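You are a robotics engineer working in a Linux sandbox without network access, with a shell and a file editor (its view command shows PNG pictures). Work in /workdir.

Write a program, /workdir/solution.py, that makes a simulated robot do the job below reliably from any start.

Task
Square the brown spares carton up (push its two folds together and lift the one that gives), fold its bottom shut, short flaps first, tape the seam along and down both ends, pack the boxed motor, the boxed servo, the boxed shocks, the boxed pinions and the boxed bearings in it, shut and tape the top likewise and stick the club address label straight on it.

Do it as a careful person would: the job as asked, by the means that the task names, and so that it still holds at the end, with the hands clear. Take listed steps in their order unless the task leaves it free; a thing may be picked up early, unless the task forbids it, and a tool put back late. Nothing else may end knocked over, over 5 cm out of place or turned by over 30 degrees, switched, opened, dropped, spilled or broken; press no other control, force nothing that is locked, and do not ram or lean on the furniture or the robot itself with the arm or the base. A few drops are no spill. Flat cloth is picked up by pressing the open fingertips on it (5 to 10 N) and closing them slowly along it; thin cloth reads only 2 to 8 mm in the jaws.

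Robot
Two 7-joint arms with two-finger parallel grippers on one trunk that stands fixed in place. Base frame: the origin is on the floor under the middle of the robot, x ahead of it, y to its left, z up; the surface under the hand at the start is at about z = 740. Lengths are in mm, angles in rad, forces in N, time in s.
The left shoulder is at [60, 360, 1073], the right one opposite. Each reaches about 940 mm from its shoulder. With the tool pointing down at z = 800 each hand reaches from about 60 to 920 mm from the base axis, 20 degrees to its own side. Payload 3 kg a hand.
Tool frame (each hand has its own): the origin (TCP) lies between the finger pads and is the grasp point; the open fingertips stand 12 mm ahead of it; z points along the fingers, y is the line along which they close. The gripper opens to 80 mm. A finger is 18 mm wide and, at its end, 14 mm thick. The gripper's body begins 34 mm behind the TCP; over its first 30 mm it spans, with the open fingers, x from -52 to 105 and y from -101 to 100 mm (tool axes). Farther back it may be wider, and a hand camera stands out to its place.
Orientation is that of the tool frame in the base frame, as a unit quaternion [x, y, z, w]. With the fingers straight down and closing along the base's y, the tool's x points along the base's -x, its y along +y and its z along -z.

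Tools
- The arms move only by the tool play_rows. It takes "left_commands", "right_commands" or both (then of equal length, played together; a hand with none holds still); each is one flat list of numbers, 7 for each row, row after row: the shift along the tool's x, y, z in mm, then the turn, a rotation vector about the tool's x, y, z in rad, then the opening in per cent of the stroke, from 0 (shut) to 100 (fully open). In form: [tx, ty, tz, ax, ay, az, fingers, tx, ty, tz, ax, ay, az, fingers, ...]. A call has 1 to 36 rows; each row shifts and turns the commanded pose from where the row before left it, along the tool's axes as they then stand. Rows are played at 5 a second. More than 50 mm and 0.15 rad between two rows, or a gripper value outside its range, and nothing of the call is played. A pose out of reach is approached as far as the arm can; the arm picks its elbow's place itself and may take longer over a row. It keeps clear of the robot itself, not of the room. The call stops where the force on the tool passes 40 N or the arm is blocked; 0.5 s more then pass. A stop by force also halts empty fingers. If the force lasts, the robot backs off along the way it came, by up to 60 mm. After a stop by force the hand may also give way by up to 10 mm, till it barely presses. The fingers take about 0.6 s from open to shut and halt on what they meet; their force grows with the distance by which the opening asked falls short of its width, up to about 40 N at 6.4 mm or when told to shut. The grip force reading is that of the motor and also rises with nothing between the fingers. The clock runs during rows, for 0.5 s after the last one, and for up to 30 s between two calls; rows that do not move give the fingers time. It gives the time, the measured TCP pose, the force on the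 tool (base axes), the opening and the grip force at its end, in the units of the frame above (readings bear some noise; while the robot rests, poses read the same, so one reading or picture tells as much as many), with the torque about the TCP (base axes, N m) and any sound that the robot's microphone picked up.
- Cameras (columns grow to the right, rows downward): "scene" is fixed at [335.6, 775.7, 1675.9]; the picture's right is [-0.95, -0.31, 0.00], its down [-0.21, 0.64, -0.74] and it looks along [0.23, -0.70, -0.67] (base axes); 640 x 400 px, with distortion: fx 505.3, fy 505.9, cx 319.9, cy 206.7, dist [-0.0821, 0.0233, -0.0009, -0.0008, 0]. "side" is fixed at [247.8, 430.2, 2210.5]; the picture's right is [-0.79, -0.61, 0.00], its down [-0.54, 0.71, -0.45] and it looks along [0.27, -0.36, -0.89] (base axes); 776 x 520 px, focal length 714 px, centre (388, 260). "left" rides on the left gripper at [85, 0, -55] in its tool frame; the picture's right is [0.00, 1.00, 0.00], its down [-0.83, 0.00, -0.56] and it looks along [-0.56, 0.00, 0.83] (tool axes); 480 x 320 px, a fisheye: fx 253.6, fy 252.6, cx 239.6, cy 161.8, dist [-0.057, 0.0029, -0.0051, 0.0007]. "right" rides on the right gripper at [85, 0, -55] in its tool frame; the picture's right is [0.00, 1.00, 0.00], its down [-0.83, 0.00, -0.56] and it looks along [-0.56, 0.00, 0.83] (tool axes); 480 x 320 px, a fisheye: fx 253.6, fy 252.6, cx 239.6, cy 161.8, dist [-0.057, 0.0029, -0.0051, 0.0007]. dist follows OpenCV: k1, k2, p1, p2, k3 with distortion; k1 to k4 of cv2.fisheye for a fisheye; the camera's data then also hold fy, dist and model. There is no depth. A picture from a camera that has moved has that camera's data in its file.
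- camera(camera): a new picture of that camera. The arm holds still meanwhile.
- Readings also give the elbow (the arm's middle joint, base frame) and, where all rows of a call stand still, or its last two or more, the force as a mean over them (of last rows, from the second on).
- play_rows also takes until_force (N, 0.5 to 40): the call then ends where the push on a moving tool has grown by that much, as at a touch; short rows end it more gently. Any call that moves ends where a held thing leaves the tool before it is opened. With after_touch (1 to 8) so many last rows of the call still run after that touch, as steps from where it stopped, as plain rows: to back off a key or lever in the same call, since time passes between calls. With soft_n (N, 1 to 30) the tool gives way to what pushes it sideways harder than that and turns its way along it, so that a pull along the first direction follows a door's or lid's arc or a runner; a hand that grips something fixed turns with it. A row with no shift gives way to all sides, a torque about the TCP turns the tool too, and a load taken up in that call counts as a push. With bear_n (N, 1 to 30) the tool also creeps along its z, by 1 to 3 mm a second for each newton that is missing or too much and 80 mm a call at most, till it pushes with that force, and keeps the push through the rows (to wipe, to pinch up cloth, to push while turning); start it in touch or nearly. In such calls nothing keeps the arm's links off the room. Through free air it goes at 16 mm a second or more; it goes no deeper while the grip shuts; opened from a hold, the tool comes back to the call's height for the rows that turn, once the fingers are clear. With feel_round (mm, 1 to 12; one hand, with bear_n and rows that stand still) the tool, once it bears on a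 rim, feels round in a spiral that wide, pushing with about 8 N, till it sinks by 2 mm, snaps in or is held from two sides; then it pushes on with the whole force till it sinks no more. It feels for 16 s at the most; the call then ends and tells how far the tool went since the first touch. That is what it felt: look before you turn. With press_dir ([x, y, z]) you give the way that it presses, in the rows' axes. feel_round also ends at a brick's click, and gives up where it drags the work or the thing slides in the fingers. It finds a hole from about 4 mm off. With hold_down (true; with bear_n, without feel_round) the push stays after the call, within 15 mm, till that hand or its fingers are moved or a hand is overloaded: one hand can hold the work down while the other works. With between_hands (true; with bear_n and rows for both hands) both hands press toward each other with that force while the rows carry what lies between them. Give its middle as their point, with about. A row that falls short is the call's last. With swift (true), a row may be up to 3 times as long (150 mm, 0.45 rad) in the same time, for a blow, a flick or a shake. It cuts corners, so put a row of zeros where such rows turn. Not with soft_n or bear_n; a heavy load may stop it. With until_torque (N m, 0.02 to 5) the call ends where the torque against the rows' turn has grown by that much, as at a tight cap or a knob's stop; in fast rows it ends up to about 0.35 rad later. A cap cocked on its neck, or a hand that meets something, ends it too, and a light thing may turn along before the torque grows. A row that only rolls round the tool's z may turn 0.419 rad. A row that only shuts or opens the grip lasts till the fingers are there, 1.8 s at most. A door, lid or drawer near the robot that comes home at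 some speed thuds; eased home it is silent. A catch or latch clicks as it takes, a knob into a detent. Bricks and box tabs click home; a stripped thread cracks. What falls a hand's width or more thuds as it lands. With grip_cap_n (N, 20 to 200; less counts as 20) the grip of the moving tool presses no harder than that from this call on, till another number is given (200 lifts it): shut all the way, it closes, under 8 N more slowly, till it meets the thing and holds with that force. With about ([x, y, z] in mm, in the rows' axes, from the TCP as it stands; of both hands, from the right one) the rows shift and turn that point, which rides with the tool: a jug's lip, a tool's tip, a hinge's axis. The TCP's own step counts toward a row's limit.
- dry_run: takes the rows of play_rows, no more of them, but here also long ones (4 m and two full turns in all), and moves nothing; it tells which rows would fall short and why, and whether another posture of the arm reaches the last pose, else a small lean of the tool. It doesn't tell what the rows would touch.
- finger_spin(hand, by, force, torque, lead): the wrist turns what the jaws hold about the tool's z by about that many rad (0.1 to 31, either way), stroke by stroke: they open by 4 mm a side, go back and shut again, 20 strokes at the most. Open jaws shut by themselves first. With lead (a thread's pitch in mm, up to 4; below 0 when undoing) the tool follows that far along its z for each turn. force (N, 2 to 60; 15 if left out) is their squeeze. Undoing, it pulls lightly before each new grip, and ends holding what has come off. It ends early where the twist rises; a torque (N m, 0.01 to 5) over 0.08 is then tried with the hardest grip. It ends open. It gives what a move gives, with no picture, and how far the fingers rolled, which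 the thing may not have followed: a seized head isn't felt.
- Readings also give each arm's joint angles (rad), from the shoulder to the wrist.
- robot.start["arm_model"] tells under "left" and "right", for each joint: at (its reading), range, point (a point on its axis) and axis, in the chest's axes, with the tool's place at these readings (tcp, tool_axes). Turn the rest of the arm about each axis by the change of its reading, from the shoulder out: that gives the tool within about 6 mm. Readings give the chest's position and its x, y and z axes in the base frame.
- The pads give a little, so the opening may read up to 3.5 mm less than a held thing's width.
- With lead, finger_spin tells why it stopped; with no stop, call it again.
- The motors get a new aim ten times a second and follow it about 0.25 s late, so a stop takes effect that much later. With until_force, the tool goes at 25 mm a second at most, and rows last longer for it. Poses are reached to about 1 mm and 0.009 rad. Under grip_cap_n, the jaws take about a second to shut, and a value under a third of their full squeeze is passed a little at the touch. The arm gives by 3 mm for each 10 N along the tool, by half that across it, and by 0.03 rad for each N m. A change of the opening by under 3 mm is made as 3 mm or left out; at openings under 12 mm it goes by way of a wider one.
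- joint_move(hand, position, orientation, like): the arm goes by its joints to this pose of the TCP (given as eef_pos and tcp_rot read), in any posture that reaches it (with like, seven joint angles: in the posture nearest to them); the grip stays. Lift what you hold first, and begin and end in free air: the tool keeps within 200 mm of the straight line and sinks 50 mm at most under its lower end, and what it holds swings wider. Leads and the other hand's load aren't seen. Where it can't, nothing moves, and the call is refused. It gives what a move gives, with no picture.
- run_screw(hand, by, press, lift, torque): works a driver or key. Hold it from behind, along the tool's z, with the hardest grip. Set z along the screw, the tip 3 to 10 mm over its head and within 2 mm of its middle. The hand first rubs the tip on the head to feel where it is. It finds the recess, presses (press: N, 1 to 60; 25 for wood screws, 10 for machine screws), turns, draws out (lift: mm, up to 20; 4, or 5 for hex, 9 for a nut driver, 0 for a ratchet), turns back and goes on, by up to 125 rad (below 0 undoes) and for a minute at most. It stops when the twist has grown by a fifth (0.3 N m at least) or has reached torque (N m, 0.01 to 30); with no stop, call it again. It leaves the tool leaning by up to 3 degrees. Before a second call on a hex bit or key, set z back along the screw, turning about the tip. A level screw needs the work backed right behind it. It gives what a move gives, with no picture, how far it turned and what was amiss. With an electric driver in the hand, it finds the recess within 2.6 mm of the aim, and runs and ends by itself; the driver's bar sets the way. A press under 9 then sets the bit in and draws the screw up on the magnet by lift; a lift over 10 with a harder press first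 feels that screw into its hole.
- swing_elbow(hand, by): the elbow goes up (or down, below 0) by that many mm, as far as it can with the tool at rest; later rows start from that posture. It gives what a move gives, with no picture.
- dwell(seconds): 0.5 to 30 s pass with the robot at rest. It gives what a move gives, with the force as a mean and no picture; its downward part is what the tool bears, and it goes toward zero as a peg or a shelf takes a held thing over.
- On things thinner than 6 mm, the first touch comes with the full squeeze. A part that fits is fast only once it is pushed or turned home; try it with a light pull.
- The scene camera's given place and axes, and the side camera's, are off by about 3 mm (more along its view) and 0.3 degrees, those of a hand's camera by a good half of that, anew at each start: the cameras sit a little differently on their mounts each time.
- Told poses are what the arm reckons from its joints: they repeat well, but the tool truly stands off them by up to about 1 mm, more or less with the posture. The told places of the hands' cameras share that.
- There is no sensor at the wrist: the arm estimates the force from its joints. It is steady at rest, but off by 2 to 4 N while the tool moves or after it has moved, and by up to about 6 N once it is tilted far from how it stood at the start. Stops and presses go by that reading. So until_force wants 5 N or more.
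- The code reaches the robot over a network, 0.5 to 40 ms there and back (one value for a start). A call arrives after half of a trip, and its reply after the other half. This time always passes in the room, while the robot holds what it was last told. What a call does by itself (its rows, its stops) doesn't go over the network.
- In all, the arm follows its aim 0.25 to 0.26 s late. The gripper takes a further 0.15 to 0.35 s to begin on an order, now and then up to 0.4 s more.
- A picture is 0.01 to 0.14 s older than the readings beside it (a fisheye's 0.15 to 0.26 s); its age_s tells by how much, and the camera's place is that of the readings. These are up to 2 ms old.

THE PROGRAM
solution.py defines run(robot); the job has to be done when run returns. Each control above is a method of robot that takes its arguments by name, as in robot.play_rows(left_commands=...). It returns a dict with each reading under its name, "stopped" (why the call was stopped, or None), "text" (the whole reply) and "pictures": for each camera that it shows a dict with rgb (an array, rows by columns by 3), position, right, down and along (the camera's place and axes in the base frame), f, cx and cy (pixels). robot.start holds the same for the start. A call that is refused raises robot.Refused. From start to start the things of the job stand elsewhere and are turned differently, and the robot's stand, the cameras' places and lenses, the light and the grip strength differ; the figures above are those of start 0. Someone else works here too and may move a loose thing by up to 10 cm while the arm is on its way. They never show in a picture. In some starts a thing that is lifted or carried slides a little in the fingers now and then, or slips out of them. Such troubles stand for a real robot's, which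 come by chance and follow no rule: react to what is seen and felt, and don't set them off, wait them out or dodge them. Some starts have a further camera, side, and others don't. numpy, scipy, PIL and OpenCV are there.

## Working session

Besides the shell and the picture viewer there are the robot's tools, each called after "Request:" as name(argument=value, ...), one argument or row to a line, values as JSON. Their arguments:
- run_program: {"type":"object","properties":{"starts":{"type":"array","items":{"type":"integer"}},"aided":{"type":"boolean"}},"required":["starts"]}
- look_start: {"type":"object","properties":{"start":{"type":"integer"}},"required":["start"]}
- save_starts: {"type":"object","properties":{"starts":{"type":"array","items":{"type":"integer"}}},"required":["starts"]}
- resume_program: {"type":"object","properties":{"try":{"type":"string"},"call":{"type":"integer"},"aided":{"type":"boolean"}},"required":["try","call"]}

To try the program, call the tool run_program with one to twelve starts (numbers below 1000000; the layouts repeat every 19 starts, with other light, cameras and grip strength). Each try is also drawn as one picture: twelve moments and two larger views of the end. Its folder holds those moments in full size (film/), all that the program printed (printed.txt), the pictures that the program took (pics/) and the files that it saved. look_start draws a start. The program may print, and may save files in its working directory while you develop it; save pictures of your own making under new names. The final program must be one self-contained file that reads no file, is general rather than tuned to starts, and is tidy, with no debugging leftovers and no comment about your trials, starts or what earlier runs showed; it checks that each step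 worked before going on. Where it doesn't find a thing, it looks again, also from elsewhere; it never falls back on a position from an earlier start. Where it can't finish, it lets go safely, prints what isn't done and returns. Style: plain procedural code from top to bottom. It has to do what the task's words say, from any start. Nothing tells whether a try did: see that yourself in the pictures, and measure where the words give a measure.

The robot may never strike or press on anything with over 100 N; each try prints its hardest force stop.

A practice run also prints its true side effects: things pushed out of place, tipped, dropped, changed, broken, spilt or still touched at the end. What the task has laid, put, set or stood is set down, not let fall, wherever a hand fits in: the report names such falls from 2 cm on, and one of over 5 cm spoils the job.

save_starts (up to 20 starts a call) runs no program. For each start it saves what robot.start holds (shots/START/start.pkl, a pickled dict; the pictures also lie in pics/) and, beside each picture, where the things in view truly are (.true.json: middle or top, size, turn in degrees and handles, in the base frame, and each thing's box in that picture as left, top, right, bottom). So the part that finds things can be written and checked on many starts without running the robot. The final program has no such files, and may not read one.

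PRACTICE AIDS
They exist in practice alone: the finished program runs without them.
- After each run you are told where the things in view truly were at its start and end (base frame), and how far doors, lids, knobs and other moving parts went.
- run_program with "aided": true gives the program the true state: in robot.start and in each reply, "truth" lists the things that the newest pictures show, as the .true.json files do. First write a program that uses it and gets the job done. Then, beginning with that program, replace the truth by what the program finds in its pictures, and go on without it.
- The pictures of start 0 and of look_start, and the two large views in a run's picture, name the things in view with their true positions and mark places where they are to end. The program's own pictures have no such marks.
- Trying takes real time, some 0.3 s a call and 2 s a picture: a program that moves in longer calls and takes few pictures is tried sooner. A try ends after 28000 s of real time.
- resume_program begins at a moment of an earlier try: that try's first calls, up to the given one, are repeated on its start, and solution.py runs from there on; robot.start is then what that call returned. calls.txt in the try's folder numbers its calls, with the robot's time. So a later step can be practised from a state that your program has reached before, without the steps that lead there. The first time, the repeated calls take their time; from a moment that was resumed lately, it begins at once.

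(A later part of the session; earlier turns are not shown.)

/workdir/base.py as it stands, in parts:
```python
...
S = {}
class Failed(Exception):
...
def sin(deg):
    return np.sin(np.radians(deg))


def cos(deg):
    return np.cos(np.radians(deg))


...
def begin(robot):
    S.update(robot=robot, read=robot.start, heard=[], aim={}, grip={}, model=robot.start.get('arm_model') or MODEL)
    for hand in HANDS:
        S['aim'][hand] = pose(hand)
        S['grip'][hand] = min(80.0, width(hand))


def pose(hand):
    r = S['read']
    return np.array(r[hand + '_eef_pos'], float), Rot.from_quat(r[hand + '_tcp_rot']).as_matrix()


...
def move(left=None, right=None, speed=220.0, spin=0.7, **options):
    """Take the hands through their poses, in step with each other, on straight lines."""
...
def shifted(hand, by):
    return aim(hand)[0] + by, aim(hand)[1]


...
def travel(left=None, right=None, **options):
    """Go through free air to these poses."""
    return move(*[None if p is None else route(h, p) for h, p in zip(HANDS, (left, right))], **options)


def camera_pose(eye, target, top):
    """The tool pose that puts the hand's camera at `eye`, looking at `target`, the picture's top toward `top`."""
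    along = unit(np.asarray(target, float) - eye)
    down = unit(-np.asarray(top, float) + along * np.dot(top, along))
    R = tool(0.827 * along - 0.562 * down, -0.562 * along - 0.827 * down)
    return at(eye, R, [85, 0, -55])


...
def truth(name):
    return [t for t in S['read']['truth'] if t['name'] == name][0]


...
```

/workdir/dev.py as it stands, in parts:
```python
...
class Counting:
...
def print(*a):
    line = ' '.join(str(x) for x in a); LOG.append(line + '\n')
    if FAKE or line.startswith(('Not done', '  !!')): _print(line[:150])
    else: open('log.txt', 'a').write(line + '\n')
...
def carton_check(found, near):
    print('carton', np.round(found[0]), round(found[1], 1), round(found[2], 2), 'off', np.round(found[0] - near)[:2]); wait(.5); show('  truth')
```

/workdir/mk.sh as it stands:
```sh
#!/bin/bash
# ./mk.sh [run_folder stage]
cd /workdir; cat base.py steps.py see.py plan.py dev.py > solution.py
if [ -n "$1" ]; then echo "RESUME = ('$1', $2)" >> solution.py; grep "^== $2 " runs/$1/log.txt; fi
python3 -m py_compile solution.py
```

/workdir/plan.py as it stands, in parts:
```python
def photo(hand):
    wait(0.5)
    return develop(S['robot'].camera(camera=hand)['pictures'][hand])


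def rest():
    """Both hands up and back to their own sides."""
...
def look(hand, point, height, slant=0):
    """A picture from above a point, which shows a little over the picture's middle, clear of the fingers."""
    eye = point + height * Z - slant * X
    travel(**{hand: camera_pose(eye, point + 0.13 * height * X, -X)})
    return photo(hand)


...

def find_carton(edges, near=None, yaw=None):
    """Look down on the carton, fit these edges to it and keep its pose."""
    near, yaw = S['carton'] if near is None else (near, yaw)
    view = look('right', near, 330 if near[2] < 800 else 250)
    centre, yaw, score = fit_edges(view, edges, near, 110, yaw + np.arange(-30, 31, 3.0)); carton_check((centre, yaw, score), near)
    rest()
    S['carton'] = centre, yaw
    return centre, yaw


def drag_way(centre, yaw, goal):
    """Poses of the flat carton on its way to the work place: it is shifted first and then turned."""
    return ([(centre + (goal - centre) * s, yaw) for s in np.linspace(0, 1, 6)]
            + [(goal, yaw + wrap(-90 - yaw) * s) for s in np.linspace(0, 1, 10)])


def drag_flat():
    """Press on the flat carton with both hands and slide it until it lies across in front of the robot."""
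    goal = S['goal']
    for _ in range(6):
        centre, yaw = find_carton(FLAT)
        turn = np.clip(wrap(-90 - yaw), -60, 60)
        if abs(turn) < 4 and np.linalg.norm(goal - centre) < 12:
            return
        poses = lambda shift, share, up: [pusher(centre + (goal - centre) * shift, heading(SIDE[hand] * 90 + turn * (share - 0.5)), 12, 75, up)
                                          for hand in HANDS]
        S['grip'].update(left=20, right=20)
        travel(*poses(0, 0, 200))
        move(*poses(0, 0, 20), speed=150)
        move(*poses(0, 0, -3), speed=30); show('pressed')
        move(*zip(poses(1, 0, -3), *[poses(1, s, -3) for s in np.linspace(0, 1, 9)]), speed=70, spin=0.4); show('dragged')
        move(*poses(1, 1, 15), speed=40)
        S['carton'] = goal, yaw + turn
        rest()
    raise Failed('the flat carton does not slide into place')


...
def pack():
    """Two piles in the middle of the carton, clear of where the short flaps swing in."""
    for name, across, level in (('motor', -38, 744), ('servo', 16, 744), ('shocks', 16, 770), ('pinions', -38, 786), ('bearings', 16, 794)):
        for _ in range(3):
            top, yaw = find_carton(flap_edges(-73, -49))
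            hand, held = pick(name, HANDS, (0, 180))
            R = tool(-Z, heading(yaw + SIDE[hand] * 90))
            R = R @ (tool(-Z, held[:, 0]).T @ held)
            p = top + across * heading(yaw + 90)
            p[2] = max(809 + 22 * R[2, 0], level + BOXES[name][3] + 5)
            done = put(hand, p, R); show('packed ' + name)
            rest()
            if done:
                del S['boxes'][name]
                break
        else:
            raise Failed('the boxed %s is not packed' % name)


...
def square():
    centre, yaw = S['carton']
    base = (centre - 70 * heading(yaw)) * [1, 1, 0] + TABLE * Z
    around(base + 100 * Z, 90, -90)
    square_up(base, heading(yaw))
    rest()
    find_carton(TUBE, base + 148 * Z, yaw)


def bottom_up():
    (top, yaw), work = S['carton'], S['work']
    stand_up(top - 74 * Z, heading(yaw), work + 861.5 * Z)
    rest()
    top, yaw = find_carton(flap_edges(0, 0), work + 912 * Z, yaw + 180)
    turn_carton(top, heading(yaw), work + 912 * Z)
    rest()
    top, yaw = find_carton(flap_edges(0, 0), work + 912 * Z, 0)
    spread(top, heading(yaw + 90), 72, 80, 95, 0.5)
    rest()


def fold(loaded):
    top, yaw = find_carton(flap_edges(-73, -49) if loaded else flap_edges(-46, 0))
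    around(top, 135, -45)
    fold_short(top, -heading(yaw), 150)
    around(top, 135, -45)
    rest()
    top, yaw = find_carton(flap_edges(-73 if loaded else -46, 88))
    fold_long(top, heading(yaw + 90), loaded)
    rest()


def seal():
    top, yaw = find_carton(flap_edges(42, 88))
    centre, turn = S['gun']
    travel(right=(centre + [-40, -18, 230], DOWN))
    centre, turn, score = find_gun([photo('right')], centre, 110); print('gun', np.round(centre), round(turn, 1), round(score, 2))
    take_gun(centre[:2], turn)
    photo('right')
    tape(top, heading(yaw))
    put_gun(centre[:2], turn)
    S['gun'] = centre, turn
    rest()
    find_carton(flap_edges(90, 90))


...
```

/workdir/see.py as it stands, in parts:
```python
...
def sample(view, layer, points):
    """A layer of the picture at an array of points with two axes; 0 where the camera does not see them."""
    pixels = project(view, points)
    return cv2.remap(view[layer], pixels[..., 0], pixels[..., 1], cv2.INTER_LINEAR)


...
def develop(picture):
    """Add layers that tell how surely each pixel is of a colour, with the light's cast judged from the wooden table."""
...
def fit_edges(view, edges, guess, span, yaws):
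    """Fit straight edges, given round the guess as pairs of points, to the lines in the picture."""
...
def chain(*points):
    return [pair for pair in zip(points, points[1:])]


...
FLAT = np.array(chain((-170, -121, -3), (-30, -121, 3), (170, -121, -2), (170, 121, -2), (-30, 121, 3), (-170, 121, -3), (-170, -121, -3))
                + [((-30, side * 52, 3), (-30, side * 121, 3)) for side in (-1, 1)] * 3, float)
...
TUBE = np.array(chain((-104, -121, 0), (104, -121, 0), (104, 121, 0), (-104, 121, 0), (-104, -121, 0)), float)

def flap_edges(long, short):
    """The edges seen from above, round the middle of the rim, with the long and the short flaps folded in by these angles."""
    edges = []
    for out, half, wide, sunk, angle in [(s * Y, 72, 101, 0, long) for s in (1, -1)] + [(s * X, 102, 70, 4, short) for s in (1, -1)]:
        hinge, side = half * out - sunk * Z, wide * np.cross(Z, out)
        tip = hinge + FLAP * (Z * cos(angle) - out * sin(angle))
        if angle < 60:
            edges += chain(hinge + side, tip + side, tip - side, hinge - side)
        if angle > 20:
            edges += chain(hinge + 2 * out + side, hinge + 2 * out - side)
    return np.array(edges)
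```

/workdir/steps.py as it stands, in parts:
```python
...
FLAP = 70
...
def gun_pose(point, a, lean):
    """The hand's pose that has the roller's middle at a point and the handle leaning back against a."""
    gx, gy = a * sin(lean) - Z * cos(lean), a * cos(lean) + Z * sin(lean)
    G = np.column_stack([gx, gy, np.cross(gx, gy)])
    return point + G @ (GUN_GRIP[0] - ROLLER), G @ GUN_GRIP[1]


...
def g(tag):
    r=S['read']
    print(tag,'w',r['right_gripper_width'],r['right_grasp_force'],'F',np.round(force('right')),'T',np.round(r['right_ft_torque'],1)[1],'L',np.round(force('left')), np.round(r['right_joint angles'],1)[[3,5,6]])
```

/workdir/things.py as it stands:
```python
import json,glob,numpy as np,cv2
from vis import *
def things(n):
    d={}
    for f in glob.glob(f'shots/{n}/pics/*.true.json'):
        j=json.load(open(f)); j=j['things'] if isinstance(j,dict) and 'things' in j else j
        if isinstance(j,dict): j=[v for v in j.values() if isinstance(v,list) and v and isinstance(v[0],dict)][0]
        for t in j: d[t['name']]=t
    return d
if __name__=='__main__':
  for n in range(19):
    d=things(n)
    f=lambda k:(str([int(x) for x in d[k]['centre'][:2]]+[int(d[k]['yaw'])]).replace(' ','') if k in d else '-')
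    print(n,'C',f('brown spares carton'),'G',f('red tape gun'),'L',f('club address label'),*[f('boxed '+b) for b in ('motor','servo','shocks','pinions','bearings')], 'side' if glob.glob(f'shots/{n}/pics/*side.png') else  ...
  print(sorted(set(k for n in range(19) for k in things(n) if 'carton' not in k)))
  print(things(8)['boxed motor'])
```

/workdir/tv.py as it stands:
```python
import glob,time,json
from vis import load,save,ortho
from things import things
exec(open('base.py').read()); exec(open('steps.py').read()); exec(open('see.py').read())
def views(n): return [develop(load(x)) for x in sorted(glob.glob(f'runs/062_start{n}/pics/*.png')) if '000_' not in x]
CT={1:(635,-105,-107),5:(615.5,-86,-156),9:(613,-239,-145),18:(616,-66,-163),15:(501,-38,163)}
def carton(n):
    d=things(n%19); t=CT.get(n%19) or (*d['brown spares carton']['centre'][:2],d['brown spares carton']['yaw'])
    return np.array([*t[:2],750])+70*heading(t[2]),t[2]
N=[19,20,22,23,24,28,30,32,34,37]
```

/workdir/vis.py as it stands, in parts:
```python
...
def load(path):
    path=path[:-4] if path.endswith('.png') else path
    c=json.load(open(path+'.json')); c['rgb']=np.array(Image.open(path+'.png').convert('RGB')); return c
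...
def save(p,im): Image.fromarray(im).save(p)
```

View /workdir/v/a.png

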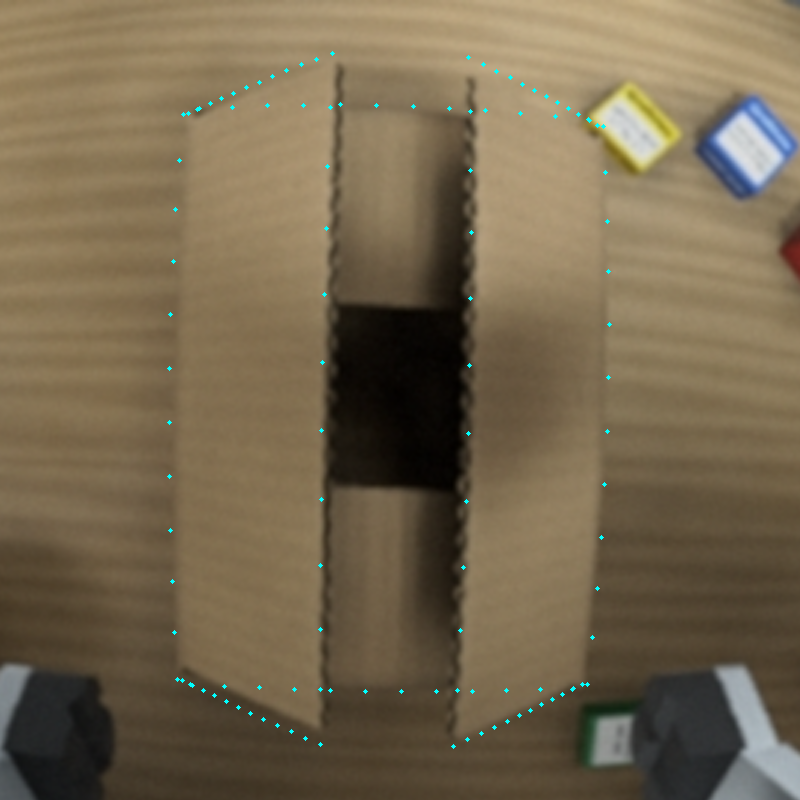

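```bash
cd /workdir && python3 - <<'E'
import re
s=open('see.py').read()
i=s.index('def flap_edges')
s=s[:i]+'''def flap_edges(long, short):
    """The edges seen from above, round the middle of the rim, with the long and the short flaps folded in by these angles."""
    edges, gap = [], min(70, 72 - FLAP * sin(long))
    for out, half, wide, sunk, angle in [(s * Y, 72, 100, 0, long) for s in (1, -1)] + [(s * X, 102, 70, 4, short) for s in (1, -1)]:
        hinge, side = half * out - sunk * Z, np.cross(Z, out)
        tip = hinge + FLAP * (Z * cos(angle) - out * sin(angle))
        if sunk and long > 20:
            edges += chain(tip + gap * side, tip - gap * side) * 2
        else:
            edges += chain(hinge + wide * side, tip + wide * side, tip - wide * side, hinge - wide * side)
        if angle > 20:
            edges += chain(hinge + out + wide * side, hinge + out - wide * side)
    return np.array(edges)


def fit_flaps(view, near, yaw, longs, shorts):
    """Fit the standing carton with the likeliest of these flap angles: middle of the rim, yaw, score, and the two angles."""
    fit = lambda long, short, *where: (*fit_edges(view, flap_edges(long, short), *where), long, short)
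    best = max((fit(long, shorts[0], near, 110, yaw + np.arange(-30, 31, 3.0)) for long in longs), key=lambda found: found[2])
    close = best[0], 15, best[1] + np.arange(-4, 5, 2.0)
    return max((fit(best[3], short, *close) for short in shorts), key=lambda found: found[2])
'''
open('see.py','w').write(s)
E
cat > t1.py <<'E'
from tv import *
for n,L,Sh,c,y in ((153,range(-12,13,6),(0,-10,10),(558,-75,912),88),(169,range(-12,13,6),(0,-10,10),(545,-73,912),0),(184,range(-80,-20,6),(0,-10,10,-20,-40,-50),(545,-71,912),-2),(204,range(-80,-20,6),(88,80,72,64,50,30,0,96),(546,-73,912),-1),(221,range(24,91,4),(88,80,72,64,50,96),(544,-66,912),-1)):
    v=develop(load('runs/064_start8/pics/%d_right.png'%n))
    t=time.time(); r=fit_flaps(v,np.array(c)+[20,-30,0],y+7,L,Sh); print(n,np.round(r[0]-c),np.round(r[1:],2),round(time.time()-t,1))
E
python3 t1.py
```

```text
153 [-2. -1.  0.] [87.89  0.43  0.    0.  ] 1.0
169 [ 9. -1.  0.] [-1.44  0.37  0.    0.  ] 1.0
184 [ 4. -2.  0.] [ -2.     0.38 -74.     0.  ] 2.0
204 [-1.  0.  0.] [ -1.78   0.61 -68.    96.  ] 2.3
221 [-1.  1.  0.] [-1.33  0.54 48.   96.  ] 2.9
```

```bash
cd /workdir && python3 - <<'E'
s=open('see.py').read()
s=s.replace("tip = hinge + FLAP * (Z * cos(angle) - out * sin(angle))\n        if sunk","tip = hinge + (FLAP + sunk / 2) * (Z * cos(angle) - out * sin(angle))\n        if sunk")
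s=s.replace('''def fit_flaps(view, near, yaw, longs, shorts):
    """Fit the standing carton with the likeliest of these flap angles: middle of the rim, yaw, score, and the two angles."""
    fit = lambda long, short, *where: (*fit_edges(view, flap_edges(long, short), *where), long, short)
''','''def fit_carton(view, near, yaw, shape, longs, shorts):
    """Fit a shape of the carton with the likeliest of these flap angles: its middle, yaw, score, and the two angles."""
    fit = lambda long, short, *where: (*fit_edges(view, shape(long, short), *where), long, short)
''')
s+='''

FLAT_ON_TABLE = (lambda long, short: FLAT), [0], [0]
SQUARED = (lambda long, short: TUBE), [0], [0]
OPEN = flap_edges, range(-12, 13, 6), (0, -10, 10)
SPREAD = flap_edges, (-74, -55, -46, -38, -30, -20), (-49, -35, -20, 0, 10)
HALF_SHUT = flap_edges, (-74, -55, -46, -38, -30, -20), (88, 80, 72, 64, 56, 48, 30, 0)
SHUT = flap_edges, range(12, 93, 4), (88, 76, 64)
'''
open('see.py','w').write(s)
s=open('plan.py').read()
i=s.index('def find_carton'); j=s.index('def drag_way')
s=s[:i]+'''def find_carton(state, near=None, yaw=None):
    """Look down on the carton, which should be in this state, and keep its pose and the angles of its flaps."""
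    near, yaw = S['carton'] if near is None else (near, yaw)
    for higher, slant in ((0, 0), (70, 70), (40, -40)):
        view = look('right', near, higher + (330 if near[2] < 800 else 250), slant + max(0, near[0] - 600))
        centre, turned, score, *S['flaps'] = fit_carton(view, near, yaw, *state); carton_check((centre, turned, score), near)
        if score > 0.27:
            break
    rest()
    if score <= 0.27:
        raise Failed('the carton does not look as it should')
    S['carton'] = centre, turned
    return centre, turned


'''+s[j:]
for a,b in (('find_carton(FLAT)','find_carton(FLAT_ON_TABLE)'),('find_carton(TUBE,','find_carton(SQUARED,'),('find_carton(flap_edges(0, 0),','find_carton(OPEN,'),
  ('find_carton(flap_edges(-73, -49))','find_carton(SPREAD)'),('find_carton(flap_edges(-73, -49) if loaded else flap_edges(-46, 0))','find_carton(SPREAD)'),
  ('find_carton(flap_edges(-73 if loaded else -46, 88))','find_carton(HALF_SHUT)'),('find_carton(flap_edges(42, 88))','find_carton(SHUT)'),('find_carton(flap_edges(90, 90))','find_carton(SHUT)')):
    assert a in s,a; s=s.replace(a,b)
open('plan.py','w').write(s)
s=open('dev.py').read()
s=s.replace("round(found[2], 2), 'off'","round(found[2], 2), S['flaps'], 'off'")
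open('dev.py','w').write(s)
E
./mk.sh 064_start8 6
```

```text
== 6 tape the bottom call 182
```

Request:
resume_program(
  try="064_start8",
  call=182,
  aided=true,
)

```text
start 8: the program ran to its end; ended at 422 s after 51 calls; force stops 0; side effects: spares carton back bottom is still touched; carton gun is still touched; picture: runs/065_start8/film.png
truly, at the start (base frame, mm): brown spares carton middle [549.0, -82.0, 742.0], turned -92.0 degrees; boxed motor middle [483.0, 188.0, 760.0], turned 128.0 degrees; brown spares carton inside top [504.0, -81.0, 813.0], turned -92.0 degrees; boxed servo middle [605.0, 142.0, 753.0], turned -39.0 degrees; boxed shocks middle [710.0, 103.0, 751.0], turned 34.0 degrees; boxed pinions middle [419.0, 65.0, 750.0], turned -47.0 degrees; boxed bearings middle [762.0, -72.0, 752.0], turned -163.0 degrees; club address label middle [848.0, 153.0, 815.0], turned -89.0 degrees; brown spares carton back top flap middle [630.0, -225.0, 751.0], turned to 0.0 degrees (shut 90.0, open 0.0); brown spares carton right top flap middle [625.0, -255.0, 744.0], turned to -0.0 degrees (shut 90.0, open 0.0); brown spares carton back wall middle [544.0, -222.0, 751.0], turned to 178.0 degrees (shut 90.0, open 0.0); brown spares carton right wall middle [543.0, -253.0, 744.0], turned to 2.0 degrees (shut 90.0, open 0.0); red tape gun middle [674.0, -398.0, 769.0], turned 10.0 degrees; brown spares carton front top flap middle [635.0, -85.0, 742.0], turned to 0.0 degrees (shut 90.0, open 0.0); brown spares carton back bottom flap middle [458.0, -219.0, 751.0], turned to 0.0 degrees (shut 90.0, open 0.0); brown spares carton left top flap middle [632.0, -55.0, 748.0], turned to 0.0 degrees (shut 90.0, open 0.0)
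truly, at the end (base frame, mm): brown spares carton middle [550.0, -135.0, 861.0], turned 1.0 degrees; boxed motor middle [451.0, 223.0, 760.0], turned 135.0 degrees; brown spares carton inside top [549.0, -63.0, 906.0], turned 1.0 degrees; boxed servo middle [380.0, 163.0, 753.0], turned 46.0 degrees; boxed shocks middle [751.0, 94.0, 751.0], turned 0.0 degrees; boxed pinions middle [380.0, 83.0, 750.0], turned 45.0 degrees; boxed bearings middle [431.0, 314.0, 752.0], turned -1.0 degrees; club address label middle [848.0, 153.0, 815.0], turned -89.0 degrees; brown spares carton back bottom flap middle [552.0, -27.0, 912.0], turned to 90.3 degrees (shut 90.0, open 0.0); red tape gun middle [324.0, -62.0, 947.0], turned -1.0 degrees; brown spares carton back wall middle [551.0, 9.0, 861.0], turned to 91.2 degrees (shut 90.0, open 0.0); brown spares carton left bottom flap middle [484.0, -64.0, 908.0], turned to 90.0 degrees (shut 90.0, open 0.0); brown spares carton right bottom flap middle [617.0, -62.0, 908.0], turned to 90.0 degrees (shut 90.0, open 0.0); brown spares carton front bottom flap middle [550.0, -99.0, 912.0], turned to 90.3 degrees (shut 90.0, open 0.0); brown spares carton left wall middle [449.0, -64.0, 861.0], turned to 88.8 degrees (shut 90.0, open 0.0); brown spares carton right wall middle [652.0, -62.0, 861.0], turned to 88.8 degrees (shut 90.0, open 0.0)
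truly, parts that move: brown spares carton back top flap turns from 90 (shut) to 0 (open) degrees: 0 at the start, 0 to 0.9 on the way, 0.9 at the end; brown spares carton right top flap turns from 90 (shut) to 0 (open) degrees: -0 at the start, -0 to -0 on the way, 0 at the end; brown spares carton back wall turns from 90 (shut) to 0 (open) degrees: 178 at the start, 46.1 to 178 on the way, 91.2 at the end; brown spares carton right wall turns from 90 (shut) to 0 (open) degrees: 2 at the start, 2 to 133.9 on the way, 88.8 at the end; brown spares carton front top flap turns from 90 (shut) to 0 (open) degrees: 0 at the start, 0 to 1.5 on the way, 1.1 at the end; brown spares carton back bottom flap turns from 90 (shut) to 0 (open) degrees: 0 at the start, -91.4 to 90.3 on the way, 90.3 at the end; brown spares carton left top flap turns from 90 (shut) to 0 (open) degrees: 0 at the start, 0 to 0 on the way, -0 at the end; rear left buggy wheel turns from 0 (shut) to 360 (open) degrees: -0 at the start, -0 to -0 on the way, -0 at the end
Not done: the tape does not take on an end wall
```

```bash
cd /workdir && cat runs/065_start8/log.txt | cut -c1-170
```

```text
== 6 tape the bottom call 182
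carton [543. -65. 912.] -1.3 0.56 [48, 88] off [2. 8.]
  truth C[541, -138, 861] y-1 t90 I[543, -66, 906] y-1 Kbf=48 Kw=91 fbf=49 lbf=88 lw=89 rbf=90 rtf=0 rw=89 | L [ 0 -1 -1] R [ 0  1 -1]
gun [ 673. -398.  769.] 10.6 0.7
at gun w 44.1 0.0 F [-2. -0.  0.] T -0.2 L [-1. -1.  0.] [ 1.8  0.9 -0.3]
grip w 22.0 23.8 F [-0.  1.  0.] T -0.3 L [ 0. -1.  1.] [ 1.8  0.9 -0.3]
raised w 22.0 23.9 F [-2. -1. -5.] T 0.2 L [ 0. -1. -1.] [1.8 1.8 0.1]
lifted w 22.0 24.2 F [-0. -0. -7.] T -0.1 L [ 0. -2. -1.] [1.9 2.  0.7]
47 0.0 [] w 22.0 24.1 F [ 4. -1. -5.] T -0.6 L [-0.  0. 15.] [1.4 1.4 1.5]
47 1.5 ['rip'] w 22.0 24.2 F [ 6. -1. -4.] T -0.7 L [-1.  0. 15.] [1.4 1.4 1.5]
31 1.5 ['rip'] w 22.0 23.7 F [ 4. -1. -7.] T -0.8 L [-2.  0. 15.] [1.4 1.4 1.5]
10 1.5 ['rip'] w 22.0 24.0 F [ 5. -1. -8.] T -0.8 L [-2.  0. 15.] [1.4 1.4 1.5]
top 14.0 w 22.0 23.8 F [ 1. -1. -4.] T -0.2 L [ 0.  1. 14.] [1.9 1.6 0.7]
top 11.5 w 22.0 24.0 F [ 0. -2.  2.] T -0.1 L [ 1.  0. 14.] [1.9 1.6 0.7]
mid ['rip', 'rip'] w 22.0 24.2 F [ 2. -0.  3.] T -0.2 L [ 1.  0. 14.] [2.2 1.6 0.6]
end ['rip', 'rip', 'rip', 'rip', 'rip'] w 22.0 24.1 F [-1. -2. -0.] T 0.3 L [-4. -0. 17.] [2.6 1.7 0.5]
corner w 22.0 23.6 F [ 1. -1. -5.] T 0.0 L [-5.  0. 18.] [ 3.   1.6 -1. ]
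10 4.0 [] w 22.0 24.4 F [-4. -2. -4.] T 0.3 L [-5.  0. 18.] [ 2.9  1.6 -1. ]
10 5.5 [] w 22.0 24.0 F [-5. -2. -5.] T 0.4 L [-4.  0. 17.] [ 2.9  1.6 -1. ]
10 7.0 ['rip'] w 22.0 24.3 F [-5. -2. -5.] T 0.6 L [-2. -0. 17.] [ 2.9  1.6 -1. ]
31 7.0 [] w 22.0 24.1 F [-5. -1. -4.] T 0.5 L [-1. -0. 17.] [ 2.9  1.6 -1.1]
31 8.5 [] w 22.0 24.3 F [-7. -2. -4.] T 0.5 L [-1. -1. 17.] [ 2.9  1.6 -1.1]
31 10.0 [] w 22.0 24.0 F [-8. -3. -5.] T 0.6 L [-0. -1. 17.] [ 2.9  1.6 -1.1]
31 11.5 [] w 22.2 24.4 F [-9. -2. -5.] T 0.7 L [ 0. -1. 17.] [ 2.9  1.6 -1.1]
31 13.0 ['rip'] w 22.2 23.6 F [-9. -2. -5.] T 0.8 L [ 1. -1. 17.] [ 2.9  1.6 -1.1]
47 13.0 [] w 22.2 24.3 F [-9.  0. -4.] T 0.6 L [ 1. -1. 17.] [ 2.9  1.6 -1.1]
47 14.5 [] w 22.4 24.1 F [-10.   0.  -3.] T 0.7 L [ 2. -1. 17.] [ 2.9  1.6 -1.1]
47 16.0 [] w 22.4 23.8 F [-11.  -0.  -4.] T 0.8 L [ 2. -0. 17.] [ 2.9  1.6 -1.1]
47 17.5 [] w 22.6 24.1 F [-11.  -1.  -4.] T 0.8 L [ 3. -1. 16.] [ 2.8  1.6 -1.1]
47 19.0 [] w 23.0 24.7 F [-11.  -0.  -5.] T 0.8 L [ 3. -0. 16.] [ 2.8  1.6 -1.1]
47 20.5 [] w 23.0 24.6 F [-12.  -0.  -5.] T 0.8 L [ 4.  0. 16.] [ 2.8  1.6 -1.1]
47 22.0 [] w 23.6 24.3 F [-10.  -0.  -4.] T 0.8 L [ 3.  0. 16.] [ 2.8  1.6 -1.1]
47 23.5 [] w 23.8 23.9 F [-9. -1. -4.] T 0.7 L [ 3.  0. 16.] [ 2.8  1.6 -1.1]
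Not done: the tape does not take on an end wall
```

```bash
cd /workdir && ls runs/065_start8/film; grep -c . runs/065_start8/calls.txt; grep -n "rip\|snap" runs/056_start8/printed.txt | cut -c1-150; grep -n "rip\|snap" runs/039_start8/printed.txt | cut -c1-150; python3 -c "
from PIL import Image
Image.open('runs/065_start8/film.png').crop((0,600,1280,1000)).save('v/a.png')"
```

```text
00_0s.png
01_20s.png
02_38s.png
03_59s.png
04_83s.png
05_112s.png
06_136s.png
07_187s.png
08_242s.png
09_306s.png
10_360s.png
11_422s.png
233
2:grip w 22.0 19.3 F [0. 1. 0.] T 0.1 L [-0. -2.  0.] [1.8 1.  0.1]
6:52 2.0 ['rip'] w 22.0 19.7 F [ 6. -2. -6.] T -0.9 L [ 2. -1. 13.] [1.1 1.1 1.6]
7:31 2.0 ['snap', 'rip'] w 22.0 19.2 F [ 2. -2. -7.] T -0.6 L [ 2. -1. 13.] [1.1 1.1 1.6]
9:10 3.5 ['rip'] w 22.2 19.6 F [ 6. -2. -6.] T -0.8 L [ 2. -1. 13.] [1.2 1.1 1.6]
13:mid ['rip', 'rip', 'rip'] w 22.0 19.0 F [ 2. -0.  4.] T -0.3 L [ 2. -1. 12.] [2.  1.1 0.6]
14:end ['rip', 'rip', 'rip', 'rip', 'rip', 'rip'] w 22.0 19.5 F [-0. -1. -2.] T 0.3 L [-4.  1. 17.] [2.4 1.1 0.4]
16:10 4.6 ['rip'] w 22.0 19.6 F [-3. -0. -4.] T 0.3 L [-4.  1. 17.] [ 2.8  0.9 -1. ]
18:31 6.1 ['rip'] w 22.0 19.1 F [-6. -1. -4.] T 0.4 L [-3.  0. 16.] [ 2.8  0.9 -1.1]
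19:52 6.1 ['snap', 'rip'] w 22.0 19.5 F [-4.  0. -3.] T 0.4 L [-3. -0. 17.] [ 2.7  0.9 -1.1]
21:cut ['rip'] w 22.2 20.3 F [ 0. -1. -6.] T 0.0 L [-3.  0. 17.] [ 2.7  1.1 -0.4]
22:away ['rip', 'snap'] w 22.2 20.0 F [-1. -1. -5.] T 0.0 L [-2.  1. 17.] [2.7 1.1 0.2]
2:grip w 22.0 24.1 F [0. 1. 1.] T -0.1 L [-1. -0.  0.] [ 1.8  1.  -0.2]
4:52 6.0 ['rip'] w 22.0 23.1 F [ 5. -1. -6.] T -0.9 L [-1.  0. 14.] [1.5 1.5 1. ]
7:31 9.0 ['rip'] w 22.0 24.1 F [ 5. -1. -6.] T -1.0 L [-2.  0. 15.] [1.5 1.5 1. ]
9:10 10.5 ['rip'] w 22.2 24.2 F [ 6. -1. -6.] T -1.0 L [-2.  0. 14.] [1.6 1.5 1. ]
13:mid ['rip', 'rip'] w 22.0 24.2 F [ 2. -1.  4.] T -0.2 L [ 2. -2. 13.] [2.1 1.6 0.6]
14:end ['rip', 'rip', 'rip', 'rip', 'rip'] w 21.9 23.5 F [ 3. -2.  8.] T -0.3 L [-5.  1. 21.] [2.5 1.8 0.5]
16:10 6.1 ['rip'] w 22.0 24.4 F [-7. -1. -4.] T 0.7 L [-2. -0. 20.] [ 2.8  1.7 -0.9]
17:31 6.1 ['rip'] w 22.2 24.6 F [-5. -1. -3.] T 0.5 L [-2. -0. 20.] [ 2.8  1.7 -1. ]
18:52 6.1 ['rip'] w 22.2 24.2 F [-4. -0. -4.] T 0.5 L [-2.  0. 20.] [ 2.8  1.6 -1. ]
```

View /workdir/v/a.png

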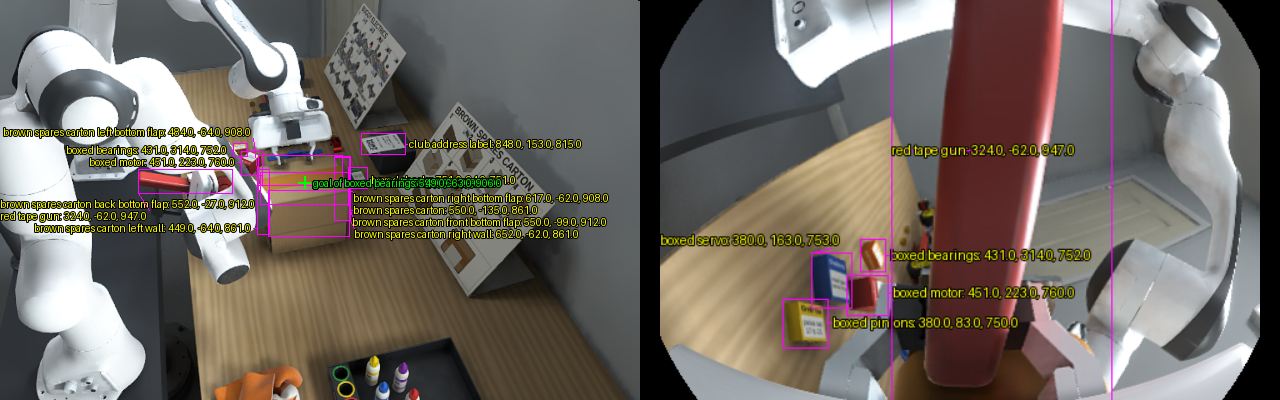

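```bash
cd /workdir && cat > x.sh <<'E'
#!/bin/bash
# ./x.sh exp.py : library + experiment (defines exp())
cd /workdir; cat base.py steps.py see.py plan.py dev.py $1 > solution.py
cat >> solution.py <<'F'

def run(robot):
    begin(Counting(robot, 0))
    try: exp()
    except Failed as e: print('Not done:', e)
F
python3 -m py_compile solution.py
E
chmod +x x.sh; cat > e1.py <<'E'
def exp():
    S['grip'].update(right=0,left=60)
    print(truth('red tape gun')); print(pose('right'))
    top=np.array([550,-63,912.]); a=X
    roller = lambda along, up, lean: gun_pose(top+2*Z + along * a + up * Z, a, lean)
    move(right=roller(-118,-47,75),speed=30); g('back'); print(truth('red tape gun')); print(pose('right'))
    move(right=roller(-118, -60, 45), speed=60)
    move(right=roller(-118, -60, 35), speed=20); g('blade')
    move(right=roller(-118, -44, 38), speed=25); g('cut %s' % S['heard'])
    move(right=[roller(-145, -40, 38), roller(-145, 70, 20)], speed=120); g('away %s' % S['heard'])
    move(right=shifted('right',-250*Y+50*X))
    move(left=shifted('left', 25 * Z), speed=60)
    move(left=shifted('left', 60 * Z + 100 * Y))
    travel(left=camera_pose(np.array([330,-30,1050.]),[446,-63,880],Y))
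    photo('left')
E
./x.sh e1.py
```

```text
(no output)
```

Request:
resume_program(
  try="065_start8",
  call=233,
  aided=true,
)

```text
start 8: the program ran to its end; ended at 438 s after 11 calls; force stops 0; side effects: carton gun is still touched; picture: runs/066_start8/film.png
truly, at the start (base frame, mm): brown spares carton middle [549.0, -82.0, 742.0], turned -92.0 degrees; boxed motor middle [483.0, 188.0, 760.0], turned 128.0 degrees; brown spares carton inside top [504.0, -81.0, 813.0], turned -92.0 degrees; boxed servo middle [605.0, 142.0, 753.0], turned -39.0 degrees; boxed shocks middle [710.0, 103.0, 751.0], turned 34.0 degrees; boxed pinions middle [419.0, 65.0, 750.0], turned -47.0 degrees; boxed bearings middle [762.0, -72.0, 752.0], turned -163.0 degrees; club address label middle [848.0, 153.0, 815.0], turned -89.0 degrees; brown spares carton back top flap middle [630.0, -225.0, 751.0], turned to 0.0 degrees (shut 90.0, open 0.0); brown spares carton right top flap middle [625.0, -255.0, 744.0], turned to -0.0 degrees (shut 90.0, open 0.0); brown spares carton back wall middle [544.0, -222.0, 751.0], turned to 178.0 degrees (shut 90.0, open 0.0); brown spares carton right wall middle [543.0, -253.0, 744.0], turned to 2.0 degrees (shut 90.0, open 0.0); red tape gun middle [674.0, -398.0, 769.0], turned 10.0 degrees; brown spares carton front top flap middle [635.0, -85.0, 742.0], turned to 0.0 degrees (shut 90.0, open 0.0); brown spares carton back bottom flap middle [458.0, -219.0, 751.0], turned to 0.0 degrees (shut 90.0, open 0.0); brown spares carton left top flap middle [632.0, -55.0, 748.0], turned to 0.0 degrees (shut 90.0, open 0.0)
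truly, at the end (base frame, mm): brown spares carton middle [547.0, -136.0, 861.0], turned 0.0 degrees; boxed motor middle [451.0, 223.0, 760.0], turned 135.0 degrees; brown spares carton inside top [546.0, -64.0, 906.0], turned 0.0 degrees; boxed servo middle [380.0, 163.0, 753.0], turned 46.0 degrees; boxed shocks middle [751.0, 94.0, 751.0], turned 0.0 degrees; boxed pinions middle [380.0, 83.0, 750.0], turned 45.0 degrees; boxed bearings middle [431.0, 314.0, 752.0], turned -1.0 degrees; club address label middle [848.0, 153.0, 815.0], turned -89.0 degrees; red tape gun middle [452.0, -318.0, 1137.0], turned 3.0 degrees; brown spares carton left bottom flap middle [481.0, -65.0, 908.0], turned to 89.9 degrees (shut 90.0, open 0.0); brown spares carton left wall middle [446.0, -65.0, 861.0], turned to 88.8 degrees (shut 90.0, open 0.0); brown spares carton front bottom flap middle [546.0, -100.0, 912.0], turned to 90.3 degrees (shut 90.0, open 0.0); brown spares carton back bottom flap middle [549.0, -28.0, 912.0], turned to 90.2 degrees (shut 90.0, open 0.0); brown spares carton left top flap middle [446.0, -65.0, 779.0], turned to -0.0 degrees (shut 90.0, open 0.0); brown spares carton back wall middle [549.0, 8.0, 861.0], turned to 91.2 degrees (shut 90.0, open 0.0); brown spares carton right bottom flap middle [614.0, -63.0, 908.0], turned to 89.9 degrees (shut 90.0, open 0.0)
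truly, parts that move: brown spares carton back top flap turns from 90 (shut) to 0 (open) degrees: 0 at the start, 0 to 2.2 on the way, 1.5 at the end; brown spares carton right top flap turns from 90 (shut) to 0 (open) degrees: -0 at the start, -0 to -0 on the way, 0 at the end; brown spares carton back wall turns from 90 (shut) to 0 (open) degrees: 178 at the start, 91.2 to 178 on the way, 91.2 at the end; brown spares carton right wall turns from 90 (shut) to 0 (open) degrees: 2 at the start, 2 to 2 on the way, 2 at the end; brown spares carton front top flap turns from 90 (shut) to 0 (open) degrees: 0 at the start, 0 to 1.1 on the way, 1.1 at the end; brown spares carton back bottom flap turns from 90 (shut) to 0 (open) degrees: 0 at the start, 0 to 90.3 on the way, 90.2 at the end; brown spares carton left top flap turns from 90 (shut) to 0 (open) degrees: 0 at the start, 0 to 0 on the way, -0 at the end; brown spares carton front bottom flap turns from 90 (shut) to 0 (open) degrees: 48.7 at the start, 48.7 to 90.3 on the way, 90.3 at the end
```

```bash
cd /workdir && cat runs/066_start8/log.txt | cut -c1-400; python3 -c "
from PIL import Image
import glob
Image.open(sorted(glob.glob('runs/066_start8/pics/*left.png'))[-1]).resize((960,640),Image.LANCZOS).save('v/a.png')"
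```

```text
{'name': 'red tape gun', 'centre': [324.0, -62.0, 947.0], 'size': [307.0, 125.0, 58.0], 'yaw': -1.0, 'tilt': 89, 'foot_top_z': [830.0, 1063.0], 'handles': [[231.0, -61.0, 967.0]]}
(array([284.6, -59.6, 944.1]), array([[-0.93159355,  0.28591814, -0.22446441],
       [-0.23699692, -0.00953347,  0.97146362],
       [ 0.27561915,  0.95820662,  0.07664304]]))
back w 23.8 23.8 F [ 0.  0. -5.] T 0.2 L [ 3. -0. 16.] [ 2.9  1.6 -1.2]
{'name': 'red tape gun', 'centre': [312.0, -68.0, 949.0], 'size': [307.0, 125.0, 58.0], 'yaw': 0.0, 'tilt': 89, 'foot_top_z': [838.0, 1060.0], 'handles': [[218.0, -69.0, 964.0]]}
(array([273.1, -66.1, 944.6]), array([[-9.37297526e-01,  2.41951783e-01, -2.50863871e-01],
       [-2.58384569e-01,  6.68706438e-04,  9.66041908e-01],
       [ 2.33903316e-01,  9.70288044e-01,  6.18898304e-02]]))
blade w 23.8 24.1 F [-0. -1. -6.] T 0.0 L [ 3.  0. 17.] [ 2.7  1.7 -0.3]
cut [] w 23.8 24.1 F [ 0. -1. -7.] T 0.0 L [ 3.  0. 16.] [ 2.8  1.7 -0.3]
away ['snap'] w 22.0 23.3 F [-0. -1. -7.] T -0.1 L [ 3. -0. 17.] [2.8 1.7 0.4]
```

View /workdir/v/a.png

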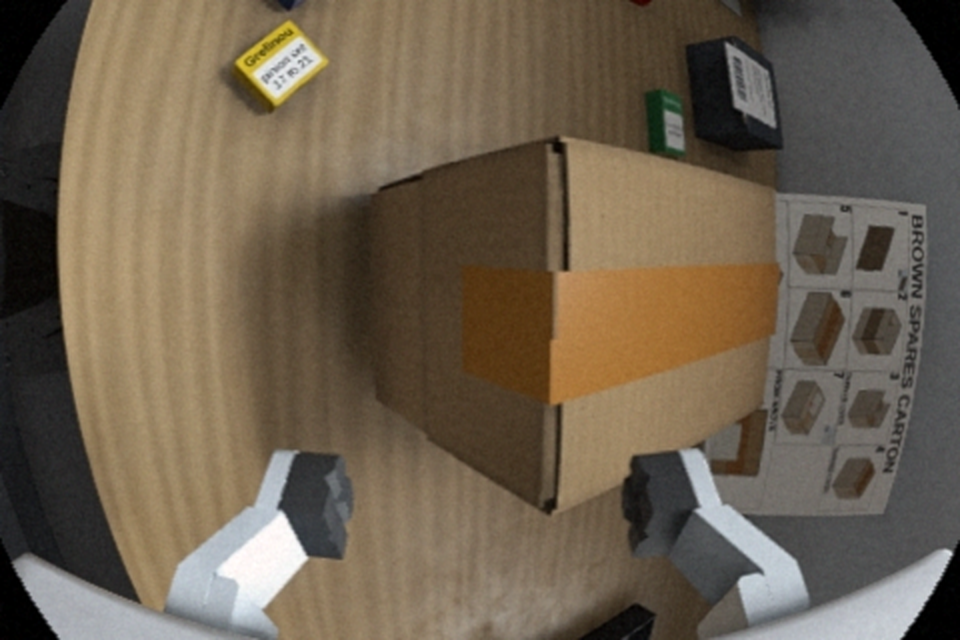

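```bash
cd /workdir && cat > t2.py <<'E'
from tv import *
v=develop(load(sorted(glob.glob('runs/066_start8/pics/*left.png'))[-1]))
for d in range(0,100,4):
    P=np.array([[[546-104,-64+y,914-d] for y in (-10,0,10)]],float)
    print(d,np.round(sample(v,'hsv',P).mean((0,1)),2),end=' | ')
print()
for y in range(-36,37,6):
    P=np.array([[[546+x,-64+y,914] for x in (-50,0,50)]],float)
    print(y,np.round(sample(v,'hsv',P).mean((0,1)),2),end=' | ')
E
python3 t2.py
```

```text
0 [31.37  0.76 88.1 ] | 4 [31.71  0.76 89.32] | 8 [31.11  0.76 88.52] | 12 [30.88  0.76 88.74] | 16 [30.97  0.76 90.03] | 20 [31.02  0.76 88.94] | 24 [31.62  0.76 88.82] | 28 [31.34  0.76 89.66] | 32 [31.17  0.77 88.1 ] | 36 [31.35  0.77 88.88] | 40 [31.19  0.76 88.64] | 44 [31.01  0.77 86.87] | 48 [31.36  0.77 86.68] | 52 [31.32  0.68 83.66] | 56 [31.41  0.49 80.54] | 60 [30.39  0.46 79.23] | 64 [31.24  0.45 81.54] | 68 [32.    0.46 79.71] | 72 [31.52  0.46 79.43] | 76 [31.02  0.46 79.73] | 80 [31.34  0.46 79.82] | 84 [32.29  0.46 76.52] | 88 [32.36  0.45 73.17] | 92 [32.02  0.46 73.43] | 96 [31.91  0.45 77.71] | 
-36 [ 33.74   0.38 147.79] | -30 [ 33.99   0.38 148.62] | -24 [ 31.66   0.54 150.78] | -18 [ 31.37   0.67 154.04] | -12 [ 31.2    0.68 153.13] | -6 [ 31.02   0.68 154.78] | 0 [ 31.23   0.66 157.15] | 6 [ 31.25   0.67 156.58] | 12 [ 30.84   0.66 157.15] | 18 [ 31.08   0.65 157.82] | 24 [ 32.15   0.55 151.57] | 30 [ 33.05   0.38 147.8 ] | 36 [ 34.4    0.38 147.41] | 
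```

```bash
cd /workdir && for r in 036 037 038 039 040 056 057 058 060; do echo $r $(ls runs/${r}_start8/pics/*.png | xargs -n1 basename | grep -v ^000); done; grep -n "rip\|snap" runs/03[5-8]_start8/printed.txt | cut -c6-110
```

```text
036 114_left.png
037 113_left.png 119_left.png
038 131_left.png 136_left.png
039 119_left.png 125_left.png
040
056 264_side.png 273_right.png 314_left.png 315_side.png
057 316_side.png 320_left.png 325_left.png 329_left.png 332_left.png
058 339_right.png 342_right.png 345_right.png 348_right.png 351_right.png 354_right.png
060 367_left.png 371_left.png 374_left.png 379_left.png 384_left.png 388_left.png 392_left.png 395_left.png
035_start8/printed.txt:3:grip w 22.0 24.1 F [0. 1. 1.] T -0.1 L [-1. -0.  0.] [ 1.8  1.  -0.2]
035_start8/printed.txt:8:  !! heard: rip
035_start8/printed.txt:12:  !! heard: snap
035_start8/printed.txt:14:  !! heard: rip
035_start8/printed.txt:16:  !! heard: rip, rip, rip, rip, rip
036_start8/printed.txt:14:  !! heard: snap
037_start8/printed.txt:5:  !! heard: snap, rip
037_start8/printed.txt:9:  !! heard: snap
038_start8/printed.txt:2:grip w 22.0 24.1 F [0. 1. 1.] T -0.1 L [-1. -0.  0.] [ 1.8  1.  -0.2]
038_start8/printed.txt:6:[104.   0. -50.] 6.0 ['rip'] w 22.0 23.8 F [ 6. -1. -5.] T -0.9 L [ 0.  0. 15.] 
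038_start8/printed.txt:8:[104.   0. -29.] 8.0 ['rip'] w 22.0 24.4 F [ 4. -2. -6.] T -0.9 L [-1.  0. 15.] 
038_start8/printed.txt:10:[104.   0.  -8.] 10.0 ['rip'] w 22.0 23.9 F [ 6. -1. -6.] T -0.9 L [-2.  0. 15.
038_start8/printed.txt:12:[94.  0.  2.] 2.0 ['rip'] w 22.0 24.2 F [ 2. -2. -3.] T -0.1 L [ 2. -0. 16.] [1
038_start8/printed.txt:13:[73.  0.  2.] 2.0 ['rip'] w 22.0 24.1 F [ 2. -1.  2.] T -0.2 L [ 2. -1. 15.] [1
038_start8/printed.txt:25:[31.  0.  2.] 12.0 ['rip'] w 22.0 23.7 F [ 4. -2. 23.] T -0.8 L [ 3. -1. 15.] [
038_start8/printed.txt:27:[10.  0.  2.] 12.0 ['rip'] w 22.0 23.5 F [ 5. -2. 22.] T -0.8 L [-3.  1. 19.] [
038_start8/printed.txt:28:[-10.   0.   2.] 12.0 ['rip'] w 23.0 24.4 F [ 4. -2. 23.] T -0.8 L [-3. -0. 18.
038_start8/printed.txt:30:[-52.   0.   2.] 12.0 ['rip'] w 24.3 23.9 F [ 4. -2. 17.] T -1.1 L [-4.  1. 19.
038_start8/printed.txt:31:[-73.   0.   2.] 12.0 ['rip'] w 24.3 24.3 F [ 5. -1. 18.] T -1.1 L [-4.  0. 19.
038_start8/printed.txt:44:lean38 ['snap'] w 24.1 24.1 F [-1. -2. -6.] T 0.1 L [ 0. -0.  4.] [ 2.6  1.8 -0ls: cannot access 'runs/040_start8/pics/*.png': No such file or directory
basename: missing operand
Try 'basename --help' for more information.
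```

```bash
cd /workdir && python3 -c "
from PIL import Image
f=['037_start8/pics/119_left','038_start8/pics/131_left','038_start8/pics/136_left','039_start8/pics/119_left','039_start8/pics/125_left','056_start8/pics/314_left']
W=Image.new('RGB',(1440,640))
for i,x in enumerate(f): W.paste(Image.open('runs/'+x+'.png'),(480*(i%3),320*(i//3)))
W.save('v/a.png')"; sed -n 12,45p runs/038_start8/printed.txt | cut -c1-75
```

```text
[94.  0.  2.] 2.0 ['rip'] w 22.0 24.2 F [ 2. -2. -3.] T -0.1 L [ 2. -0. 16.
[73.  0.  2.] 2.0 ['rip'] w 22.0 24.1 F [ 2. -1.  2.] T -0.2 L [ 2. -1. 15.
[52.  0.  2.] 2.0 [] w 22.0 23.7 F [ 2. -2.  2.] T -0.2 L [ 2. -1. 16.] [2.
[52.  0.  2.] 3.0 [] w 22.0 23.6 F [ 2. -2.  4.] T -0.2 L [ 2. -1. 16.] [2.
[52.  0.  2.] 4.0 [] w 22.0 23.8 F [ 2. -2.  6.] T -0.2 L [ 2. -1. 16.] [2.
[52.  0.  2.] 5.0 [] w 22.0 23.8 F [ 2. -3.  9.] T -0.1 L [ 2. -1. 16.] [2.
[52.  0.  2.] 6.0 [] w 21.9 23.1 F [ 3. -2. 11.] T -0.2 L [ 2. -1. 15.] [2.
[52.  0.  2.] 7.0 [] w 21.9 23.9 F [ 2. -2. 11.] T -0.2 L [ 3. -1. 15.] [2.
[52.  0.  2.] 8.0 [] w 21.9 24.2 F [ 2. -2. 13.] T -0.2 L [ 2. -1. 16.] [2.
[52.  0.  2.] 9.0 [] w 21.9 24.4 F [ 2. -2. 15.] T -0.2 L [ 3. -1. 15.] [2.
[52.  0.  2.] 10.0 [] w 22.0 24.0 F [ 2. -2. 17.] T -0.1 L [ 3. -1. 16.] [2
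[52.  0.  2.] 11.0 [] w 22.0 24.1 F [ 1. -2. 19.] T 0.0 L [ 3. -1. 15.] [2.
[52.  0.  2.] 12.0 [] w 21.9 23.8 F [ 2. -2. 21.] T -0.0 L [ 3. -1. 15.] [2
[31.  0.  2.] 12.0 ['rip'] w 22.0 23.7 F [ 4. -2. 23.] T -0.8 L [ 3. -1. 15
side w 22.0 24.1 F [ 4. -1. 23.] T -0.7 L [-3.  0. 18.] [2.1 1.7 0.5]
[10.  0.  2.] 12.0 ['rip'] w 22.0 23.5 F [ 5. -2. 22.] T -0.8 L [-3.  1. 19
[-10.   0.   2.] 12.0 ['rip'] w 23.0 24.4 F [ 4. -2. 23.] T -0.8 L [-3. -0.
[-31.   0.   2.] 12.0 [] w 24.3 24.0 F [ 4. -1. 16.] T -0.9 L [-4.  1. 20.]
[-52.   0.   2.] 12.0 ['rip'] w 24.3 23.9 F [ 4. -2. 17.] T -1.1 L [-4.  1.
[-73.   0.   2.] 12.0 ['rip'] w 24.3 24.3 F [ 5. -1. 18.] T -1.1 L [-4.  0.
[-94.   0.   2.] 12.0 [] w 24.3 24.3 F [ 5. -2. 20.] T -1.3 L [-4.  1. 19.]
corner w 22.4 24.0 F [-2. -0.  0.] T -0.4 L [-4.  2. 19.] [ 2.8  1.7 -0.9]
[-104.    0.   -8.] 14.0 [] w 23.4 23.9 F [-17.  -2.   9.] T -0.9 L [ 4.  1
[-104.    0.   -8.] 15.5 [] w 23.2 24.2 F [-18.  -2.   8.] T -0.8 L [ 6.  0
[-104.    0.   -8.] 17.0 [] w 23.2 24.9 F [-19.  -3.   9.] T -0.9 L [ 7.  1
[-104.    0.   -8.] 18.5 [] w 23.2 23.6 F [-21.  -2.   9.] T -0.8 L [ 8.  1
[-104.    0.  -29.] 18.5 [] w 25.5 24.2 F [-20.  -4.  13.] T -1.7 L [ 7.  3
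[-104.    0.  -50.] 18.5 [] w 27.6 23.7 F [-21.  -6.  15.] T -2.5 L [ 7.  3
back w 29.4 24.6 F [-23.  -9.  21.] T -2.5 L [ 8.  4. 14.] [ 2.7  1.7 -0.6]
lean44 [] w 30.0 23.6 F [-26. -11.  27.] T -2.8 L [ 7.  6. 15.] [ 2.7  1.8 
  !! stopped in row 2 (right hand): the force on the tool passed its limit 
lean41 [] w 23.9 24.0 F [ 0. -2. -4.] T 0.0 L [ 1. -1.  6.] [ 2.7  1.8 -0.5
lean38 ['snap'] w 24.1 24.1 F [-1. -2. -6.] T 0.1 L [ 0. -0.  4.] [ 2.6  1.
away w 21.9 24.1 F [-1. -1. -6.] T -0.1 L [-1. -0.  6.] [2.2 2.  0.9]
```

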